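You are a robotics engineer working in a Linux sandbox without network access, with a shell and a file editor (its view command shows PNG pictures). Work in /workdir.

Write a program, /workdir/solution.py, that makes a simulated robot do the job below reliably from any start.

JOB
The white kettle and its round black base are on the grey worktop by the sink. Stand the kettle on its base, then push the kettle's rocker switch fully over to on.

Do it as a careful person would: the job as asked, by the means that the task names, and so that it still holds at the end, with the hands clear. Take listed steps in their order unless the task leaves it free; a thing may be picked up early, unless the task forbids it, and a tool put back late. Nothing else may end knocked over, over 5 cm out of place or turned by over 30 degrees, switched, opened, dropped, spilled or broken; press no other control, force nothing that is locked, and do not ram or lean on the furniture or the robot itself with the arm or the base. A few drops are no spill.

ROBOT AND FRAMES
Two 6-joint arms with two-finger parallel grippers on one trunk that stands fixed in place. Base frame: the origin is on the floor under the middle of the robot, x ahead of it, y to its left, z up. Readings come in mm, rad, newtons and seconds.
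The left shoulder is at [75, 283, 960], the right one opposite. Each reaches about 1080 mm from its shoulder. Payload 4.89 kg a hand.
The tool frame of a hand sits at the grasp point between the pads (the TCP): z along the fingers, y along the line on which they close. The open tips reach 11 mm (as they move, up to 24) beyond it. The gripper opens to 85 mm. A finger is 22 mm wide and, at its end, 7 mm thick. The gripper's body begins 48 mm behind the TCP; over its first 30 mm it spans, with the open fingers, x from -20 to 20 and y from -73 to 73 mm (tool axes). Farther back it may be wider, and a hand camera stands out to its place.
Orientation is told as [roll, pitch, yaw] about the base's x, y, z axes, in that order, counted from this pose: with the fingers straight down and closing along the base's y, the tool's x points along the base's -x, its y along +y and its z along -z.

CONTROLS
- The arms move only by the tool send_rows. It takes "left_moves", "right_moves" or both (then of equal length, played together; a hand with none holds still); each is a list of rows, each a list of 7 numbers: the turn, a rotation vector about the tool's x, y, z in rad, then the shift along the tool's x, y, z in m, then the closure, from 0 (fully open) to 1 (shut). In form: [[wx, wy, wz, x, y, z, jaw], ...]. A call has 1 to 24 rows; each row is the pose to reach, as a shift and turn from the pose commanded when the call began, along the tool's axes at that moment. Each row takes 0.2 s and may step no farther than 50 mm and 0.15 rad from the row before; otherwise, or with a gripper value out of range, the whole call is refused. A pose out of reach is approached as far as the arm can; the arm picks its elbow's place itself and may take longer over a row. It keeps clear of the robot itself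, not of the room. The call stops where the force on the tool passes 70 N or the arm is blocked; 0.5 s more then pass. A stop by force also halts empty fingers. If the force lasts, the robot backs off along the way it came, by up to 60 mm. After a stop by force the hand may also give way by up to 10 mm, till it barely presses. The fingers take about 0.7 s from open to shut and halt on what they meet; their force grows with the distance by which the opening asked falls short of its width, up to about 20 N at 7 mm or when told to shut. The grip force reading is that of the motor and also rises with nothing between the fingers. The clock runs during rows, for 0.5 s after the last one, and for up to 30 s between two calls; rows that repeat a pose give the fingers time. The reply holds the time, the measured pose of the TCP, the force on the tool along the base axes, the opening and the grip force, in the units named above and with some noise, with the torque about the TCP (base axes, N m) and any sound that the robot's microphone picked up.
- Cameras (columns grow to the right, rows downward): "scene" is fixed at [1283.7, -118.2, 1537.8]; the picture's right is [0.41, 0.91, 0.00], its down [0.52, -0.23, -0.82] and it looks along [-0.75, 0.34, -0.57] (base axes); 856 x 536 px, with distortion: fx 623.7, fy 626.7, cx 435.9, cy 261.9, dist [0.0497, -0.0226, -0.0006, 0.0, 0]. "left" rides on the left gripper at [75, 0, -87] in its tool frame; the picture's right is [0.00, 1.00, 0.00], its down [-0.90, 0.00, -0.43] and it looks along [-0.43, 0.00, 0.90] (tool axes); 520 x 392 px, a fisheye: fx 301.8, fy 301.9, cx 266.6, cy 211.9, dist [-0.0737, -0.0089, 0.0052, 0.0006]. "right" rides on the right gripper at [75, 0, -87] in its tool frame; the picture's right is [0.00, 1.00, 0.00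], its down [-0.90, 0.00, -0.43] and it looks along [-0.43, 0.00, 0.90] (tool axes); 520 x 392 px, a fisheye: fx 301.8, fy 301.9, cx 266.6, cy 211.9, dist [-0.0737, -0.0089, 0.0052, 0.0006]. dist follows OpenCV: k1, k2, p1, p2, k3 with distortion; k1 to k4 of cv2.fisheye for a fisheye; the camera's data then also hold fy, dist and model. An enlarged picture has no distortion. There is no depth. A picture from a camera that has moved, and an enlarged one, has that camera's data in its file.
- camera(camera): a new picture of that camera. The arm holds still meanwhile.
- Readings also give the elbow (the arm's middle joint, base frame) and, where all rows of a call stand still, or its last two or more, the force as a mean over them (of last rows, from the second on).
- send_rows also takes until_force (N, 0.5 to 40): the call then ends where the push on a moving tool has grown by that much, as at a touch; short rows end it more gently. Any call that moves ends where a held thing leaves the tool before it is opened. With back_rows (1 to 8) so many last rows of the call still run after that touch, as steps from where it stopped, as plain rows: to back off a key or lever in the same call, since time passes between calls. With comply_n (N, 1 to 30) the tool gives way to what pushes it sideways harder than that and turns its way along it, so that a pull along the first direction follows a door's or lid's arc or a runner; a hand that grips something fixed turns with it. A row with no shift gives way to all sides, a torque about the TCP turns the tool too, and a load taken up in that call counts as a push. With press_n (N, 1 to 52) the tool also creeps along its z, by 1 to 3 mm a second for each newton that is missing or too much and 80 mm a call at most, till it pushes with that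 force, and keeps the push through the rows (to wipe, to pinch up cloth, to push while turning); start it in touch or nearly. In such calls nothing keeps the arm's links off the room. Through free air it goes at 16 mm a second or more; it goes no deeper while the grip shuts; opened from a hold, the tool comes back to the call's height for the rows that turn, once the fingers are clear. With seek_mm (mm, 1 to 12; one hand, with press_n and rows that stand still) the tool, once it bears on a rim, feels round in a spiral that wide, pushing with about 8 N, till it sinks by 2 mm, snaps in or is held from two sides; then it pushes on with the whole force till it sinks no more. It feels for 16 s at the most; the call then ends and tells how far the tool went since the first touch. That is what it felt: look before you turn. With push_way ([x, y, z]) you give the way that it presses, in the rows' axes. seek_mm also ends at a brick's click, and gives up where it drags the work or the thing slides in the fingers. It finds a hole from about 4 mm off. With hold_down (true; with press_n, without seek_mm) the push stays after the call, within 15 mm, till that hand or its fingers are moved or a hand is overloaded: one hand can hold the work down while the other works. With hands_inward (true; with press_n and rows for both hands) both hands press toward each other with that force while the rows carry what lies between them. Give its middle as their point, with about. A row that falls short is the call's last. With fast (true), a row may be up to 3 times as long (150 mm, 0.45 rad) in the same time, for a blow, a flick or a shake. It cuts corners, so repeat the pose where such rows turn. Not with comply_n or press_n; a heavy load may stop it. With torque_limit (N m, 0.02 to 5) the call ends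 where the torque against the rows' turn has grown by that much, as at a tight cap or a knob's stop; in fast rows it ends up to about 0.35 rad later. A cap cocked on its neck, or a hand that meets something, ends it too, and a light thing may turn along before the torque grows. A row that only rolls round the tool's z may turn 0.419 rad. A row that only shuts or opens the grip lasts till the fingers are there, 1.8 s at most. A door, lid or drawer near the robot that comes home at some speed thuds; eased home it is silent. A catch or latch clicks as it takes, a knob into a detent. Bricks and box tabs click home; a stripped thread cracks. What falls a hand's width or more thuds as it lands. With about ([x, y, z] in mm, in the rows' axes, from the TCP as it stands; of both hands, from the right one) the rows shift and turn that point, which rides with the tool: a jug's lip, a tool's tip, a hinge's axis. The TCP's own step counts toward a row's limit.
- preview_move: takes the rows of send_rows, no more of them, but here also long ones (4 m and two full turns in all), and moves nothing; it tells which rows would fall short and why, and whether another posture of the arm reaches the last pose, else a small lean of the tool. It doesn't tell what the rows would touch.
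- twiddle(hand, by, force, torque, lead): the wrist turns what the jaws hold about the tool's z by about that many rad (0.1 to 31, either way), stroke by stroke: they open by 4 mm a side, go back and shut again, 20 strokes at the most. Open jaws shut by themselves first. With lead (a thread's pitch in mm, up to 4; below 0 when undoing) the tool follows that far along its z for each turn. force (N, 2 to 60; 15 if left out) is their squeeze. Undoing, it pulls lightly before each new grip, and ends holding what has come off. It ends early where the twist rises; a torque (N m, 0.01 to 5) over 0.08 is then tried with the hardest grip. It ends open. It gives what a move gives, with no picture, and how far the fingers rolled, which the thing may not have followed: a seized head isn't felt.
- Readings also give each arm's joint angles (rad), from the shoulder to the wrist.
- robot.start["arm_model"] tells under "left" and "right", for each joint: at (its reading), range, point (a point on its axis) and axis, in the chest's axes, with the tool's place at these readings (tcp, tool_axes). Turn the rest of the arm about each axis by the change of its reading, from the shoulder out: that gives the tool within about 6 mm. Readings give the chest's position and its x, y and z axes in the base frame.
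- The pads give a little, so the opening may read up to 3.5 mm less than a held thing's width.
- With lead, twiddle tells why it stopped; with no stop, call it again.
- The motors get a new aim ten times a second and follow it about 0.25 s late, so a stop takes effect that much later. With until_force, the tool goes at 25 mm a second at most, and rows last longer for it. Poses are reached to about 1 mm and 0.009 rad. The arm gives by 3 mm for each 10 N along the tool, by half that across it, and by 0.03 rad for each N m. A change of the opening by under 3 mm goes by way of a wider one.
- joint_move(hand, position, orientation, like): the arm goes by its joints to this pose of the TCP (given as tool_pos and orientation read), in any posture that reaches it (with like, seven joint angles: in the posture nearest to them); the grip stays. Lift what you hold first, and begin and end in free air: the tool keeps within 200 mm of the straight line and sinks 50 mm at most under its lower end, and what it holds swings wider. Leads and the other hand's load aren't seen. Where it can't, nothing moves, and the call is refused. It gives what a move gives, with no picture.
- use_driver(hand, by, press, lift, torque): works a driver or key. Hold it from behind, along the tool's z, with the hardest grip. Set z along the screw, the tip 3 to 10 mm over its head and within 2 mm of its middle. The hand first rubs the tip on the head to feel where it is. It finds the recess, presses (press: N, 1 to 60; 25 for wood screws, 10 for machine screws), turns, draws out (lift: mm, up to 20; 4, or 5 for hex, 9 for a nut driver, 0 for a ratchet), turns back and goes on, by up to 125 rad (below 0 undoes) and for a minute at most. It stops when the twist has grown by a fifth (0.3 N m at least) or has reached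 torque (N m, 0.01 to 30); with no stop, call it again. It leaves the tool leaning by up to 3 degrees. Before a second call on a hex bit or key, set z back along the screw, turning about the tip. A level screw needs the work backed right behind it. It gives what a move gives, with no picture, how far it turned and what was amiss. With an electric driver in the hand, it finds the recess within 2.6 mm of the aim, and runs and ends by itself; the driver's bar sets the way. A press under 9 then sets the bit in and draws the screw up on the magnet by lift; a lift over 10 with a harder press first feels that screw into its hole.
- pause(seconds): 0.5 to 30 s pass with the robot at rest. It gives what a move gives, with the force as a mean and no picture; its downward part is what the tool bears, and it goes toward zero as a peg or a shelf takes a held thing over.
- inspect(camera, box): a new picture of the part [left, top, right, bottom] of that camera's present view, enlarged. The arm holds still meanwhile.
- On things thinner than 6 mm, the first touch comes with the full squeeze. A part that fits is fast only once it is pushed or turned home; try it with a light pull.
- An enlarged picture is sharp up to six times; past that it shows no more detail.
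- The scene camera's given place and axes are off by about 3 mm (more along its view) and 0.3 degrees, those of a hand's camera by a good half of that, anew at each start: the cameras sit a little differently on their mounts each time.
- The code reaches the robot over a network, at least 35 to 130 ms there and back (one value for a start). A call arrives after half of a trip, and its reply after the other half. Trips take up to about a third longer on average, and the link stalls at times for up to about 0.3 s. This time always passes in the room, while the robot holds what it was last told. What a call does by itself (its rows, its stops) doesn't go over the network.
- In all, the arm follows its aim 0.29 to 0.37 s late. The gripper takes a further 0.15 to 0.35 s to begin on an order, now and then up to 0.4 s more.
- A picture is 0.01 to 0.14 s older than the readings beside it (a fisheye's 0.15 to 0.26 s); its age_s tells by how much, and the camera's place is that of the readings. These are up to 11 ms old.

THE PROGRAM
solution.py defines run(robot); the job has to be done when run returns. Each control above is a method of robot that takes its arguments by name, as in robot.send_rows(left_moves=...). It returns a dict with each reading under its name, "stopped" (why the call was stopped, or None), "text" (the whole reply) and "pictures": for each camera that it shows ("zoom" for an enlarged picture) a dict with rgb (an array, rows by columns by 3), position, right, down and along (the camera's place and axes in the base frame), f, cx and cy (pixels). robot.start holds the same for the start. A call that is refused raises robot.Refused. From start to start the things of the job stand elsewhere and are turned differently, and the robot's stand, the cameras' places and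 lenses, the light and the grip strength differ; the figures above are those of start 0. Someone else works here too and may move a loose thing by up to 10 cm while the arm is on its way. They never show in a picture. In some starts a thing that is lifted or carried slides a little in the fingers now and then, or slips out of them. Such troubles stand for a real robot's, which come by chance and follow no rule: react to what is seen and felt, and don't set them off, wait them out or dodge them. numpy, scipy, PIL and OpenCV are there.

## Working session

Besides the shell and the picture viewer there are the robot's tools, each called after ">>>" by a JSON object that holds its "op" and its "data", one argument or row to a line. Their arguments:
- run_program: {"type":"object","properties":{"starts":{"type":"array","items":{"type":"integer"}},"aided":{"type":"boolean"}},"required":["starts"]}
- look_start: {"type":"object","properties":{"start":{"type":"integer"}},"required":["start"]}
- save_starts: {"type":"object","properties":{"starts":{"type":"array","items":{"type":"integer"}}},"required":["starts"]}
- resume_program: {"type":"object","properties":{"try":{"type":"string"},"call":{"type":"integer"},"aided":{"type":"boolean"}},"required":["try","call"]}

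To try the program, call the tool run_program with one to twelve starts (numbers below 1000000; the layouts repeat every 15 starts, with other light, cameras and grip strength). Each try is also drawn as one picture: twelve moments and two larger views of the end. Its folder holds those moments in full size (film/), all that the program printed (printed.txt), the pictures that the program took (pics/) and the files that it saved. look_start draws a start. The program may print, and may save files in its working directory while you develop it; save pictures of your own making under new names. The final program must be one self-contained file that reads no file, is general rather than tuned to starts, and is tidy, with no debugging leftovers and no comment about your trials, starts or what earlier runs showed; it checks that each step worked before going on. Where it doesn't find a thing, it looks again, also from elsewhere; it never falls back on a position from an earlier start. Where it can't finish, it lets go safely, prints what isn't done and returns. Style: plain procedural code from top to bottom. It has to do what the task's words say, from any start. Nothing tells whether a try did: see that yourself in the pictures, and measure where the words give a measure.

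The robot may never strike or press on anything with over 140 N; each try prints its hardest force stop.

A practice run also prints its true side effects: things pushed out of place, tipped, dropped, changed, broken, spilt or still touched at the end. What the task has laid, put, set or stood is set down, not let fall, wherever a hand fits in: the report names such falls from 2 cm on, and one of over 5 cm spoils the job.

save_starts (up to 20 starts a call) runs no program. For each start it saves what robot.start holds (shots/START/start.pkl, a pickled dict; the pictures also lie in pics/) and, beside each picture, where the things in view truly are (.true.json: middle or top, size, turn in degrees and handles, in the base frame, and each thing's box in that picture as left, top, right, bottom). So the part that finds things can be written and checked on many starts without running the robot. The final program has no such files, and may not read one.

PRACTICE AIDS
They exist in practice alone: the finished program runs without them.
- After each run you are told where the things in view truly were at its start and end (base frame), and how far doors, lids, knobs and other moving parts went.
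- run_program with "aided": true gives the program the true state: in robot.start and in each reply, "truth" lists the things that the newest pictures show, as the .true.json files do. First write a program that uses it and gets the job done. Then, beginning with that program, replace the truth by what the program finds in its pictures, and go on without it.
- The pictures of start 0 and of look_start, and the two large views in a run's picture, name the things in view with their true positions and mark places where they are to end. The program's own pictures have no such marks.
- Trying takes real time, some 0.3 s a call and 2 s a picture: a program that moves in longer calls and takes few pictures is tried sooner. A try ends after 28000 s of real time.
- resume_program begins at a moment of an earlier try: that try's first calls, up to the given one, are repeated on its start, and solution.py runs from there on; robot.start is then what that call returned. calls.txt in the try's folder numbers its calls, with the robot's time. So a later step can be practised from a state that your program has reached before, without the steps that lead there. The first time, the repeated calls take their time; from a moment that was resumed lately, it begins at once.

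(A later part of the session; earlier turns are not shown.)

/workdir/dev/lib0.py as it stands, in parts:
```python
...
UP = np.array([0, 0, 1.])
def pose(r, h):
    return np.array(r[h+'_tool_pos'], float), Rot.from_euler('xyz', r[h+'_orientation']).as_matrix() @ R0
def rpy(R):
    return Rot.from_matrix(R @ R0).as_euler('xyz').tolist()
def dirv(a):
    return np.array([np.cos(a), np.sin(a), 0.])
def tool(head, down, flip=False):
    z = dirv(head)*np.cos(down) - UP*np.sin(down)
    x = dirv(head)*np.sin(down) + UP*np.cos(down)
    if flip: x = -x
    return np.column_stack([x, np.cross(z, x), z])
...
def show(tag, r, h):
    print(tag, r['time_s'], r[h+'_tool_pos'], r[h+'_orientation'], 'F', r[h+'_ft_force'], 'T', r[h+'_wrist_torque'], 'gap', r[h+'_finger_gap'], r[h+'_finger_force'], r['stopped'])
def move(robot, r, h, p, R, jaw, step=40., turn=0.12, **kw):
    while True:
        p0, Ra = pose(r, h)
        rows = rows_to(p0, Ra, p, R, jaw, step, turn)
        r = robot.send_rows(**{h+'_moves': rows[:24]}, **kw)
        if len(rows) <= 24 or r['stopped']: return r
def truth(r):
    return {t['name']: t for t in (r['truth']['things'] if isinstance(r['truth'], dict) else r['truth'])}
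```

View /workdir/dev/v.png

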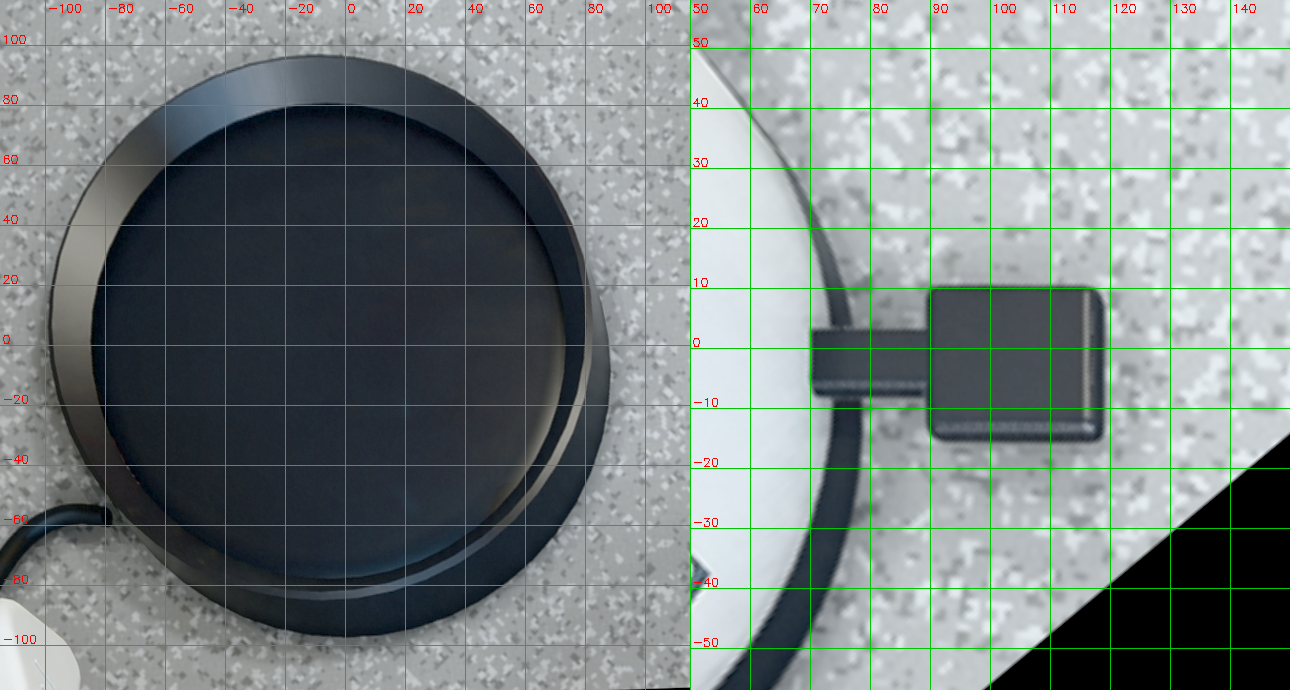

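```bash
cd /workdir; cat dev/lib0.py > solution.py; cat >> solution.py <<'E'
def kt(robot):
    return truth(robot.camera(camera='left'))['kettle']
def run(robot):
    r = robot.start
    h = 'left'
    r = robot.joint_move(hand='right', position=[300,-450,1300], orientation=[0,0,0])
    first = True
    for down, roll, cr, cz in [(85,0,63.5,148),(75,0,63.5,149),(65,0,63.5,150),(55,0,63.5,152),(55,0,63,158),(45,0,63,158),(65,0,67,150),(65,0,63.5,156),(65,0,64,144),(75,20,63.5,149),(75,35,63.5,149)]:
      for jaw in (1, 1-20.5/85):
        k = truth(robot.camera(camera='scene'))['kettle']; a = np.radians(k['yaw'])
        C = np.array(k['centre'], float) - 31.5*dirv(a); C[2] = 910
        R = tool(a+np.pi, np.radians(down), flip=True)
        G = C + dirv(a)*cr + UP*cz - 21*R[:,2] + 11*R[:,0]
        Q = Rot.from_rotvec(dirv(a)*np.radians(roll)).as_matrix(); o = C+UP*179
        G = o + Q@(G-o); R = Q@R
        if first:
            r = robot.joint_move(hand=h, position=list(G-R[:,2]*120), orientation=rpy(R)); first=False
        r = move(robot, r, h, G-R[:,2]*50, R, 0.4)
        r = move(robot, r, h, G, R, 0.4, step=10, until_force=5); st = r['stopped']
        r = robot.send_rows(left_moves=[[0,0,0,0,0,0,jaw]]); f0 = r['left_ft_force']
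        p, _ = pose(r, h)
        r = move(robot, r, h, p+UP*35, R, jaw, step=8)
        r = robot.pause(seconds=1)
        k = kt(robot)
        print(down, roll, cr, cz, round(jaw,2), 'rz %.1f %.1f'%((p-C)@dirv(a), p[2]-910), st and st[:30], f0, 'gap', r['left_finger_gap'], r['left_finger_force'], r['left_ft_force'][2], 'tilt', k['tilt'], k['foot_top_z'])
        r = move(robot, r, h, p+UP*1, R, jaw, step=8)
        r = robot.send_rows(left_moves=[[0,0,0,0,0,0,0.4]])
        r = move(robot, r, h, G-R[:,2]*60, R, 0.4)
E
```

```text
(no output)
```

>>> {"op": "run_program", "data": {
  "starts": [12],
  "aided": true
}}

```text
start 12: the program ran to its end; ended at 334 s after 222 calls; force stops 0; side effects: none; picture: runs/006_start12/film.png
truly, at the start (base frame, mm): kettle middle [686.0, 252.0, 1008.0], turned -158.0 degrees; kettle base top [976.0, 224.0, 927.0], turned -135.0 degrees; kettle switch middle [628.0, 333.0, 932.0], turned to -0.0 degrees (shut 0.0, open 14.0); dish soap pump middle [690.0, 498.0, 1101.0], slid to -0.0 (shut 0.0, open 12.0); kettle lid middle [712.0, 262.0, 1109.0], turned to -0.0 degrees (shut 0.0, open 82.0); dish soap bottle middle [699.0, 501.0, 996.0], turned -20.0 degrees
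truly, at the end (base frame, mm): kettle middle [638.0, 231.0, 1008.0], turned -174.0 degrees; kettle base top [976.0, 224.0, 927.0], turned -135.0 degrees; kettle switch middle [605.0, 325.0, 932.0], turned to 0.0 degrees (shut 0.0, open 14.0); kettle lid middle [666.0, 233.0, 1109.0], turned to -0.0 degrees (shut 0.0, open 82.0); dish soap pump middle [690.0, 498.0, 1101.0], slid to -0.0 (shut 0.0, open 12.0); dish soap bottle middle [699.0, 501.0, 996.0], turned -20.0 degrees; kettle base middle [976.0, 224.0, 921.0], turned -45.0 degrees
truly, parts that move: kettle switch turns from 0 (shut) to 14 (open) degrees: -0 at the start, -0 to -0 on the way, 0 at the end; dish soap pump slides from 0 (shut) to 12 (open) mm: -0 at the start, -0 to -0 on the way, -0 at the end; kettle lid turns from 0 (shut) to 82 (open) degrees: -0 at the start, -0 to -0 on the way, -0 at the end; spray bottle trigger turns from 0 (shut) to 20 (open) degrees: -0 at the start, -0 to -0 on the way, -0 at the end
85 0 63.5 148 1 rz 76.3 167.5 None [-0.8, 0.5, 0.3] gap 23.1 36.2 -14.5 tilt 4 [933.0, 1146.0]
85 0 63.5 148 0.76 rz 76.1 167.8 None [1.7, 0.5, -0.5] gap 23.4 14.6 -10.7 tilt 14 [909.0, 1152.0]
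75 0 63.5 149 1 rz 80.2 165.6 None [-2.7, 2.4, 0.3] gap 24.1 35.8 -13.6 tilt 5 [934.0, 1147.0]
75 0 63.5 149 0.76 rz 78.8 166.4 None [-0.4, -0.6, 0.9] gap 23.5 13.9 -12.2 tilt 13 [909.0, 1151.0]
65 0 63.5 150 1 rz 81.6 161.9 None [1.1, 0.8, -0.8] gap 24.9 34.0 -13.2 tilt 2 [939.0, 1144.0]
65 0 63.5 150 0.76 rz 81.3 163.9 None [0.6, 1.3, -0.1] gap 23.0 14.2 -12.7 tilt 13 [908.0, 1150.0]
55 0 63.5 152 1 rz 84.3 163.3 None [0.9, -1.2, 0.2] gap 23.8 35.7 -13.2 tilt 5 [931.0, 1145.0]
55 0 63.5 152 0.76 rz 84.5 161.6 None [0.3, -0.2, -1.5] gap 23.4 16.3 -12.7 tilt 14 [909.0, 1151.0]
55 0 63 158 1 rz 84.2 168.8 None [-0.1, 0.4, -0.2] gap 23.2 36.4 -13.5 tilt 6 [928.0, 1145.0]
55 0 63 158 0.76 rz 83.9 168.8 None [0.2, 1.0, -0.2] gap 23.2 17.1 -11.0 tilt 14 [909.0, 1154.0]
45 0 63 158 1 rz 86.1 166.2 None [-0.4, -2.9, 0.2] gap 23.0 36.9 -13.9 tilt 7 [925.0, 1148.0]
45 0 63 158 0.76 rz 86.1 165.2 None [-0.3, -2.3, -0.6] gap 23.2 15.1 -10.5 tilt 14 [909.0, 1152.0]
65 0 67 150 1 rz 85.9 164.8 None [0.9, -0.1, -0.5] gap 23.6 36.2 -13.9 tilt 13 [912.0, 1153.0]
65 0 67 150 0.76 rz 87.5 164.4 None [-3.4, 0.1, -0.4] gap 23.3 14.4 -10.9 tilt 15 [909.0, 1155.0]
65 0 63.5 156 1 rz 82.5 170.8 None [-0.3, -0.3, 0.9] gap 23.2 36.8 -14.3 tilt 9 [921.0, 1149.0]
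65 0 63.5 156 0.76 rz 81.7 169.5 None [1.5, -0.6, 0.5] gap 23.0 15.2 -11.0 tilt 15 [909.0, 1154.0]
65 0 64 144 1 rz 81.7 157.7 None [-1.6, 0.3, -0.7] gap 23.1 34.5 -14.6 tilt 1 [943.0, 1145.0]
65 0 64 144 0.76 rz 82.1 158.0 None [0.5, -0.9, -0.7] gap 23.4 14.2 -12.1 tilt 12 [909.0, 1146.0]
75 20 63.5 149 1 rz 80.4 167.6 None [-3.9, -1.0, 2.3] gap 23.6 35.7 -13.6 tilt 1 [940.0, 1140.0]
75 20 63.5 149 0.76 rz 80.1 167.2 None [0.1, 0.0, 0.3] gap 23.4 17.6 -12.6 tilt 12 [907.0, 1149.0]
75 35 63.5 149 1 rz 80.6 169.2 None [-4.8, -1.0, 2.0] gap 24.4 35.4 -13.4 tilt 3 [937.0, 1144.0]
75 35 63.5 149 0.76 rz 80.3 170.9 None [-5.8, -2.1, 6.4] gap 23.7 18.0 -14.5 tilt 7 [920.0, 1147.0]
```

```bash
cd /workdir; cat $(ls -d runs/* | tail -1)/printed.txt
```

```text
85 0 63.5 148 1 rz 76.3 167.5 None [-0.8, 0.5, 0.3] gap 23.1 36.2 -14.5 tilt 4 [933.0, 1146.0]
85 0 63.5 148 0.76 rz 76.1 167.8 None [1.7, 0.5, -0.5] gap 23.4 14.6 -10.7 tilt 14 [909.0, 1152.0]
75 0 63.5 149 1 rz 80.2 165.6 None [-2.7, 2.4, 0.3] gap 24.1 35.8 -13.6 tilt 5 [934.0, 1147.0]
75 0 63.5 149 0.76 rz 78.8 166.4 None [-0.4, -0.6, 0.9] gap 23.5 13.9 -12.2 tilt 13 [909.0, 1151.0]
65 0 63.5 150 1 rz 81.6 161.9 None [1.1, 0.8, -0.8] gap 24.9 34.0 -13.2 tilt 2 [939.0, 1144.0]
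65 0 63.5 150 0.76 rz 81.3 163.9 None [0.6, 1.3, -0.1] gap 23.0 14.2 -12.7 tilt 13 [908.0, 1150.0]
55 0 63.5 152 1 rz 84.3 163.3 None [0.9, -1.2, 0.2] gap 23.8 35.7 -13.2 tilt 5 [931.0, 1145.0]
55 0 63.5 152 0.76 rz 84.5 161.6 None [0.3, -0.2, -1.5] gap 23.4 16.3 -12.7 tilt 14 [909.0, 1151.0]
55 0 63 158 1 rz 84.2 168.8 None [-0.1, 0.4, -0.2] gap 23.2 36.4 -13.5 tilt 6 [928.0, 1145.0]
55 0 63 158 0.76 rz 83.9 168.8 None [0.2, 1.0, -0.2] gap 23.2 17.1 -11.0 tilt 14 [909.0, 1154.0]
45 0 63 158 1 rz 86.1 166.2 None [-0.4, -2.9, 0.2] gap 23.0 36.9 -13.9 tilt 7 [925.0, 1148.0]
45 0 63 158 0.76 rz 86.1 165.2 None [-0.3, -2.3, -0.6] gap 23.2 15.1 -10.5 tilt 14 [909.0, 1152.0]
65 0 67 150 1 rz 85.9 164.8 None [0.9, -0.1, -0.5] gap 23.6 36.2 -13.9 tilt 13 [912.0, 1153.0]
65 0 67 150 0.76 rz 87.5 164.4 None [-3.4, 0.1, -0.4] gap 23.3 14.4 -10.9 tilt 15 [909.0, 1155.0]
65 0 63.5 156 1 rz 82.5 170.8 None [-0.3, -0.3, 0.9] gap 23.2 36.8 -14.3 tilt 9 [921.0, 1149.0]
65 0 63.5 156 0.76 rz 81.7 169.5 None [1.5, -0.6, 0.5] gap 23.0 15.2 -11.0 tilt 15 [909.0, 1154.0]
65 0 64 144 1 rz 81.7 157.7 None [-1.6, 0.3, -0.7] gap 23.1 34.5 -14.6 tilt 1 [943.0, 1145.0]
65 0 64 144 0.76 rz 82.1 158.0 None [0.5, -0.9, -0.7] gap 23.4 14.2 -12.1 tilt 12 [909.0, 1146.0]
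75 20 63.5 149 1 rz 80.4 167.6 None [-3.9, -1.0, 2.3] gap 23.6 35.7 -13.6 tilt 1 [940.0, 1140.0]
75 20 63.5 149 0.76 rz 80.1 167.2 None [0.1, 0.0, 0.3] gap 23.4 17.6 -12.6 tilt 12 [907.0, 1149.0]
75 35 63.5 149 1 rz 80.6 169.2 None [-4.8, -1.0, 2.0] gap 24.4 35.4 -13.4 tilt 3 [937.0, 1144.0]
75 35 63.5 149 0.76 rz 80.3 170.9 None [-5.8, -2.1, 6.4] gap 23.7 18.0 -14.5 tilt 7 [920.0, 1147.0]
```

```bash
cd /workdir; python3 - <<'E'
s=open('solution.py').read()
i=s.index("    for down, roll, cr, cz in"); j=s.index("        k = truth(robot.camera(camera='scene'))")
s=s[:i]+'''    for down, roll, cr, cz in [(65,0,62,144),(65,0,62,140),(65,0,63,136),(55,0,62,146),(55,0,62,141),(75,0,62,143),(75,0,63,138),(85,0,63,143),(85,0,64,138),(65,0,60,147)]:
      for jaw in (1, 1-19/85):
'''+s[j:]
s=s.replace("r = move(robot, r, h, p+UP*1, R, jaw, step=8)","r = move(robot, r, h, p-dirv(a)*3+UP*1, R, jaw, step=8)")
open('solution.py','w').write(s)
E
```

```text
(no output)
```

>>> {"op": "run_program", "data": {
  "starts": [12],
  "aided": true
}}

```text
start 12: the program ran to its end; ended at 299 s after 202 calls; force stops 0; side effects: none; picture: runs/007_start12/film.png
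truly, at the start (base frame, mm): kettle middle [686.0, 252.0, 1008.0], turned -158.0 degrees; kettle base top [976.0, 224.0, 927.0], turned -135.0 degrees; kettle switch middle [628.0, 333.0, 932.0], turned to -0.0 degrees (shut 0.0, open 14.0); dish soap pump middle [690.0, 498.0, 1101.0], slid to -0.0 (shut 0.0, open 12.0); kettle lid middle [712.0, 262.0, 1109.0], turned to -0.0 degrees (shut 0.0, open 82.0); dish soap bottle middle [699.0, 501.0, 996.0], turned -20.0 degrees
truly, at the end (base frame, mm): kettle middle [717.0, 274.0, 1008.0], turned -164.0 degrees; kettle base top [976.0, 224.0, 927.0], turned -135.0 degrees; kettle switch middle [668.0, 360.0, 932.0], turned to 0.0 degrees (shut 0.0, open 14.0); kettle lid middle [744.0, 280.0, 1109.0], turned to -0.0 degrees (shut 0.0, open 82.0); dish soap pump middle [690.0, 498.0, 1101.0], slid to -0.0 (shut 0.0, open 12.0); dish soap bottle middle [699.0, 501.0, 996.0], turned -20.0 degrees; kettle base middle [976.0, 224.0, 921.0], turned -45.0 degrees; spray bottle trigger middle [944.0, 536.0, 1135.0], turned to -0.0 degrees (shut 0.0, open 20.0); spray bottle middle [953.0, 501.0, 1045.0], turned -75.0 degrees; sponge middle [813.0, 601.0, 926.0]
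truly, parts that move: kettle switch turns from 0 (shut) to 14 (open) degrees: -0 at the start, -0 to -0 on the way, 0 at the end; dish soap pump slides from 0 (shut) to 12 (open) mm: -0 at the start, -0 to -0 on the way, -0 at the end; kettle lid turns from 0 (shut) to 82 (open) degrees: -0 at the start, -0 to -0 on the way, -0 at the end; spray bottle trigger turns from 0 (shut) to 20 (open) degrees: -0 at the start, -0 to -0 on the way, -0 at the end
65 0 62 144 1 rz 81.8 158.9 None [-2.7, -0.8, 0.7] gap 22.9 35.1 -13.8 tilt 1 [942.0, 1143.0]
65 0 62 144 0.78 rz 81.5 158.3 None [-3.4, 0.6, -0.8] gap 21.9 18.0 -11.8 tilt 15 [909.0, 1155.0]
65 0 62 140 1 rz 80.5 153.1 None [-3.2, 1.0, 0.1] gap 23.1 27.0 -14.0 tilt 2 [943.0, 1147.0]
65 0 62 140 0.78 rz 81.6 154.8 None [-2.7, -3.1, 4.7] gap 22.4 15.1 -14.1 tilt 13 [909.0, 1149.0]
65 0 63 136 1 rz 82.9 147.9 None [-4.2, 2.2, -1.0] gap 22.9 26.2 -13.7 tilt 2 [935.0, 1139.0]
65 0 63 136 0.78 rz 82.3 150.6 None [-3.5, 0.3, -0.9] gap 22.9 13.1 -12.3 tilt 10 [909.0, 1142.0]
55 0 62 146 1 rz 83.8 157.2 None [-2.6, -2.7, 1.7] gap 22.2 35.4 -13.9 tilt 1 [944.0, 1144.0]
55 0 62 146 0.78 rz 84.3 156.6 None [-3.2, -2.3, 1.5] gap 22.3 16.2 -10.5 tilt 12 [909.0, 1148.0]
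55 0 62 141 1 rz 83.5 151.9 None [-3.2, 3.5, 2.0] gap 23.3 27.1 -13.5 tilt 1 [941.0, 1141.0]
55 0 62 141 0.78 rz 84.1 153.6 None [-3.7, -0.3, 1.7] gap 22.8 14.8 -12.4 tilt 12 [909.0, 1145.0]
75 0 62 143 1 rz 78.1 161.8 None [-2.7, -1.0, 2.0] gap 23.6 35.5 -14.3 tilt 1 [944.0, 1142.0]
75 0 62 143 0.78 rz 78.9 159.6 None [-0.7, -0.5, -0.3] gap 24.3 24.0 -13.5 tilt 1 [944.0, 1144.0]
75 0 63 138 1 rz 80.2 153.7 None [-2.7, -1.2, 0.2] gap 22.5 28.2 -13.7 tilt 3 [944.0, 1149.0]
75 0 63 138 0.78 rz 80.1 154.7 None [-1.3, -0.6, -0.1] gap 22.4 13.9 -14.1 tilt 3 [936.0, 1145.0]
85 0 63 143 1 rz 75.8 162.0 None [-0.6, 2.0, -3.3] gap 26.3 30.7 -13.8 tilt 0 [945.0, 1141.0]
85 0 63 143 0.78 rz 75.7 161.5 None [-0.5, -3.3, 1.2] gap 25.4 27.5 -12.8 tilt 1 [945.0, 1144.0]
85 0 64 138 1 rz 75.9 157.5 None [-4.5, -0.2, -0.6] gap 21.7 34.0 -14.2 tilt 1 [942.0, 1143.0]
85 0 64 138 0.78 rz 76.2 157.6 None [0.1, 0.1, 0.0] gap 22.6 18.1 -12.8 tilt 2 [942.0, 1146.0]
65 0 60 147 1 rz 80.5 163.2 None [-7.0, 1.1, 1.7] gap 23.8 36.2 -13.0 tilt 1 [941.0, 1140.0]
65 0 60 147 0.78 rz 80.6 163.8 None [-6.2, -2.5, 2.2] gap 23.2 22.2 -13.7 tilt 1 [938.0, 1140.0]
```

```bash
cd /workdir; cat dev/lib0.py > solution.py; cat >> solution.py <<'E'
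def kt(robot):
    k = truth(robot.camera(camera='scene'))['kettle']; a = np.radians(k['yaw'])
    C = np.array(k['centre'], float) - 31.5*dirv(a); C[2] = k['foot_top_z'][0]
    return k, C, a
def grip(C, a, down=68):
    R = tool(a+np.pi, np.radians(down), flip=True)
    G = C + dirv(a)*61 - 21*R[:,2] + 11*R[:,0]; G[2] = C[2]+160
    return G, R
def run(robot):
    r = robot.start
    h = 'left'
    B = np.array(truth(r)['kettle base']['top'], float)
    r = robot.joint_move(hand='right', position=[300,-450,1300], orientation=[0,0,0])
    first = True
    for off in [(8,0),(0,13),(-13,0),(0,-18),(0,0)]:
        k, C, a = kt(robot)
        G, R = grip(C, a)
        if first:
            r = robot.joint_move(hand=h, position=list(G-R[:,2]*120), orientation=rpy(R)); first=False
            robot.camera(camera=h)
        r = move(robot, r, h, G-R[:,2]*50, R, 0.2)
        r = move(robot, r, h, G, R, 0.2, step=10, until_force=5)
        r = robot.send_rows(left_moves=[[0,0,0,0,0,0,1]]); show('shut', r, h)
        r = move(robot, r, h, G+UP*(948-C[2]), R, 1, step=8)
        G, R = grip(B+[off[0],off[1],0], np.radians(170))
        r = move(robot, r, h, G+UP*20, R, 1, step=15, turn=0.06); r = robot.pause(seconds=0.5); show('over', r, h)
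        k, C, a = kt(robot); print('  over', (C-B).round(1), k['tilt'], k['yaw'])
        robot.camera(camera=h)
        r = move(robot, r, h, G-UP*8, R, 1, step=1.5, until_force=12); show('set', r, h); print('  dz', r['left_tool_pos'][2]-G[2], [l for l in r['text'].split('\n') if not l.startswith(('left','right','chest','time'))])
        k, C, a = kt(robot); print('  set', (C-B).round(1), k['tilt'], k['yaw'])
        r = robot.send_rows(left_moves=[[0,0,0,0,0,0,0.2]])
        r = move(robot, r, h, G-R[:,2]*100, R, 0.2)
        k, C, a = kt(robot); print(off, 'free', (C-B).round(1), k['tilt'], k['yaw'])
        robot.camera(camera=h)
    s = a - np.pi/3
    R = tool(s+np.pi, np.radians(60), flip=True)
    S = C + dirv(s)*113 + UP*26
    P = S - 24*R[:,2] - 11*R[:,0]
    r = move(robot, r, h, P+UP*200+dirv(s)*50, R, 0)
    r = move(robot, r, h, P-R[:,2]*80, R, 0)
    robot.camera(camera=h); robot.inspect(camera=h, box=[180,120,350,280])
    r = move(robot, r, h, P+UP*15, R, 1)
    r = robot.send_rows(left_moves=[[0,0,0,0,0,0,1]])
    robot.camera(camera=h)
    for dz in np.arange(6,-19,-1.5):
        r = move(robot, r, h, P+UP*dz, R, 1)
        t = [l for l in r['text'].split('\n') if not l.startswith(('left','right','chest','time'))]
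        r = robot.pause(seconds=0.5)
        print(dz, round(r['left_tool_pos'][2]-P[2],1), r['left_ft_force'], t, truth(r).get('kettle switch',{}).get('now'))
        if r['left_ft_force'][2] > 14: break
    robot.camera(camera=h)
    r = move(robot, r, h, P-R[:,2]*80, R, 0)
    robot.camera(camera=h); robot.inspect(camera=h, box=[180,120,350,280])
    r = robot.pause(seconds=30)
    robot.inspect(camera='scene', box=[100,200,340,430])
E
```

```text
(no output)
```

>>> {"op": "run_program", "data": {
  "starts": [12],
  "aided": true
}}

```text
start 12: the program ran to its end; ended at 182 s after 123 calls; force stops 0; side effects: none; picture: runs/008_start12/film.png
truly, at the start (base frame, mm): kettle middle [686.0, 252.0, 1008.0], turned -158.0 degrees; kettle base top [976.0, 224.0, 927.0], turned -135.0 degrees; kettle switch middle [628.0, 333.0, 932.0], turned to -0.0 degrees (shut 0.0, open 14.0); dish soap pump middle [690.0, 498.0, 1101.0], slid to -0.0 (shut 0.0, open 12.0); kettle lid middle [712.0, 262.0, 1109.0], turned to -0.0 degrees (shut 0.0, open 82.0); dish soap bottle middle [699.0, 501.0, 996.0], turned -20.0 degrees
truly, at the end (base frame, mm): kettle middle [948.0, 227.0, 1024.0], turned 169.0 degrees; kettle switch middle [943.0, 325.0, 939.0], turned to 14.0 degrees (shut 0.0, open 14.0); spray bottle middle [953.0, 501.0, 1045.0], turned -75.0 degrees; kettle lid middle [975.0, 221.0, 1125.0], turned to -0.0 degrees (shut 0.0, open 82.0); kettle base middle [977.0, 222.0, 921.0], turned -44.0 degrees; spray bottle trigger middle [944.0, 536.0, 1135.0], turned to -0.0 degrees (shut 0.0, open 20.0); dish soap bottle middle [699.0, 501.0, 996.0], turned -20.0 degrees; kettle base cord middle [1183.0, 335.0, 948.0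]; dish soap pump middle [690.0, 498.0, 1101.0], slid to -0.0 (shut 0.0, open 12.0); sponge middle [813.0, 601.0, 926.0]; kettle base plug middle [1250.0, 360.0, 1101.0], turned -45.0 degrees
truly, parts that move: kettle switch turns from 0 (shut) to 14 (open) degrees: -0 at the start, -0 to 14 on the way, 14 at the end; dish soap pump slides from 0 (shut) to 12 (open) mm: -0 at the start, -0 to -0 on the way, -0 at the end; kettle lid turns from 0 (shut) to 82 (open) degrees: -0 at the start, -0 to -0 on the way, -0 at the end; spray bottle trigger turns from 0 (shut) to 20 (open) degrees: -0 at the start, -0 to -0 on the way, -0 at the end
02, -0.387, -0.183] F [0.8, -1.3, -13.7] T [0.14, 0.9, 0.02] gap 24.1 36.0 None
  over [-11.1  -1.   18. ] 1 169.0
set 62.7 [885.9, 237.5, 1087.2] [0.004, -0.409, -0.176] F [3.3, -0.8, -8.4] T [0.06, 0.39, 0.04] gap 24.1 35.3 stopped in row 20 (left hand): the force on the tool changed by as much as was asked; the commanded pose now lies on the row's line, as far along as the tool got
  dz 0.20000000000004547 ["stopped in row 20 (left hand): the force on the tool changed by as much as was asked; the commanded pose now lies on the row's line, as far along as the tool got"]
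  set [-9.  -0.5 -4. ] 2 170.0
(-13, 0) free [-3.  -0.5 -1. ] 0 170.0
shut 73.4 [895.8, 237.8, 1086.5] [-0.003, -0.375, -0.171] F [0.2, -1.6, 2.7] T [0.01, 0.28, -0.15] gap 23.5 34.9 None
over 78.4 [898.8, 219.9, 1108.1] [0.004, -0.386, -0.18] F [-0.6, -0.1, -14.4] T [0.16, 0.86, -0.04] gap 23.7 35.1 None
  over [  3.  -18.5  19. ] 1 170.0
set 82.6 [897.6, 219.7, 1091.5] [-0.016, -0.398, -0.162] F [-0.3, 0.7, -9.4] T [-0.05, 0.66, 0.03] gap 23.7 34.6 stopped in row 17 (left hand): the force on the tool changed by as much as was asked; the commanded pose now lies on the row's line, as far along as the tool got
  dz 4.5 ["stopped in row 17 (left hand): the force on the tool changed by as much as was asked; the commanded pose now lies on the row's line, as far along as the tool got"]
  set [  2.  -18.5   2. ] 1 170.0
(0, -18) free [  3.3 -17.8  -2. ] 3 173.0
shut 92.8 [899.2, 215.2, 1086.0] [-0.023, -0.37, -0.108] F [-2.7, 1.6, 2.9] T [-0.56, 0.69, 0.1] gap 22.7 32.1 None
over 97.5 [898.9, 238.0, 1112.3] [0.004, -0.41, -0.182] F [0.4, -0.3, -13.8] T [0.18, 0.94, 0.01] gap 23.6 30.6 None
  over [ 5.  -1.5 26. ] 3 170.0
set 103.0 [898.0, 237.0, 1081.8] [-0.003, -0.39, -0.171] F [0.1, 0.6, -9.4] T [0.23, 0.86, 0.01] gap 23.6 30.5 None
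  dz -5.2000000000000455 []
  set [ 3.  -2.5 -3. ] 2 170.0
(0, 0) free [ 2.9 -3.  -1. ] 0 169.0
6.0 6.4 [0.7, -0.3, 0.5] [] 0.0
4.5 4.1 [0.6, -0.5, -0.1] [] 0.0
3.0 3.2 [-0.9, -0.9, -0.7] [] 0.0
1.5 1.3 [0.0, -0.1, 0.9] [] 0.0
0.0 -1.0 [-0.2, 0.2, 0.5] [] 0.0
-1.5 -1.0 [-0.7, 0.0, -0.4] [] 0.0
-3.0 -2.5 [0.0, -0.8, 1.4] [] 1.6
-4.5 -5.2 [0.2, -0.8, 1.7] [] 5.5
-6.0 -6.2 [-0.7, 0.5, -0.2] ['heard: click'] 14.0
-7.5 -7.0 [0.3, 1.4, -0.3] [] 14.0
-9.0 -8.9 [-0.3, -0.9, 0.2] [] 14.0
-10.5 -10.6 [0.3, -0.3, -0.3] [] 14.0
-12.0 -11.4 [0.4, -0.3, 2.5] [] 14.0
-13.5 -11.5 [0.6, 0.3, 6.4] [] 14.0
-15.0 -11.7 [1.5, -0.9, 10.8] [] 14.0
-16.5 -12.0 [-0.2, -0.6, 18.9] [] 14.0
```

```bash
cd /workdir; D=$(ls -d runs/* | tail -1); head -c 1800 $D/printed.txt; ls $D/pics/*.png | xargs -n1 basename | tr '\n' ' '
```

```text
shut 11.1 [640.1, 234.1, 1070.7] [-0.002, -0.377, 0.384] F [-2.7, -2.6, 0.9] T [-0.06, 0.26, 0.05] gap 23.8 35.5 None
over 18.3 [905.7, 238.2, 1107.9] [0.009, -0.386, -0.18] F [0.0, -0.2, -13.7] T [0.16, 0.88, -0.03] gap 23.8 35.5 None
  over [ 9.   0.5 19. ] 1 170.0
set 23.2 [904.8, 237.8, 1087.5] [-0.005, -0.398, -0.171] F [-1.4, -0.2, -10.7] T [0.16, 0.66, 0.05] gap 23.8 35.0 stopped in row 20 (left hand): the force on the tool changed by as much as was asked; the commanded pose now lies on the row's line, as far along as the tool got
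  dz 0.5 ["stopped in row 20 (left hand): the force on the tool changed by as much as was asked; the commanded pose now lies on the row's line, as far along as the tool got"]
  set [ 9.  -0.5 -1. ] 1 170.0
(8, 0) free [ 5.1 -0.9 -1. ] 0 171.0
shut 32.6 [902.3, 235.7, 1088.0] [0.0, -0.378, -0.157] F [-2.2, 0.0, -0.3] T [0.02, 0.14, -0.04] gap 23.4 35.8 None
over 37.0 [899.6, 250.1, 1107.6] [0.003, -0.389, -0.174] F [0.2, -0.1, -14.5] T [0.15, 0.87, 0.0] gap 23.4 36.1 None
  over [ 3.  12.5 18. ] 1 170.0
set 41.9 [896.3, 248.2, 1088.1] [-0.004, -0.412, -0.183] F [-1.0, -2.0, -8.1] T [-0.05, 0.48, -0.3] gap 23.4 35.8 stopped in row 20 (left hand): the force on the tool changed by as much as was asked; the commanded pose now lies on the row's line, as far along as the tool got
  dz 1.099999999999909 ["stopped in row 20 (left hand): the force on the tool changed by as much as was asked; the commanded pose now lies on the row's line, as far along as the tool got"]
  set [ 0.9  9.  -3. ] 2 169.0
(0, 13) free [-0.3  3.9 -1. ] 0 167.0
shut 53.1 [900.2, 245.6, 1087.7] [-0.002, -0.379, -0.225] F [0.1, 0.6, 2.7] T [0.04, 0.16, 0.02] gap 23.4 35.7 None
over 57.8 [885.9, 238.1, 1107.9] [0.002, -0.387, -0.183] F [0.8, -1.3, -13.7] T [0.14, 0.9, 0.02] 000_left.png 000_right.png 000_scene.png 002_scene.png 004_left.png 013_scene.png 014_left.png 016_scene.png 019_scene.png 020_left.png 021_scene.png 029_scene.png 030_left.png 032_scene.png 035_scene.png 036_left.png 037_scene.png 045_scene.png 046_left.png 048_scene.png 051_scene.png 052_left.png 053_scene.png 061_scene.png 062_left.png 064_scene.png 067_scene.png 068_left.png 069_scene.png 077_scene.png 078_left.png 081_scene.png 084_scene.png 085_left.png 088_left.png 089_zoom.png 093_left.png 130_left.png 133_left.png 134_zoom.png 137_zoom.png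 
```

```bash
cd /workdir; python3 - <<'E'
import cv2, numpy as np, glob
d='runs/008_start12/pics/'
a=[cv2.resize(cv2.imread(d+n+'.png'),(520,392)) for n in ['004_left','014_left','068_left','088_left','089_zoom','134_zoom']]
cv2.imwrite('dev/v.png',np.vstack([np.hstack(a[:3]),np.hstack(a[3:])]))
print(cv2.imread(d+'089_zoom.png').shape, open(d+'089_zoom.json').read())
E
```

```text
(520, 520, 3) {"position": [893.0, 468.8, 1085.9], "right": [0.9464, 0.3229, 0.0003], "down": [0.1826, -0.5361, 0.8241], "along": [0.2662, -0.78, -0.5663], "f": 856.3, "cx": 264.9, "cy": 298.2, "age_s": 0.181}
```

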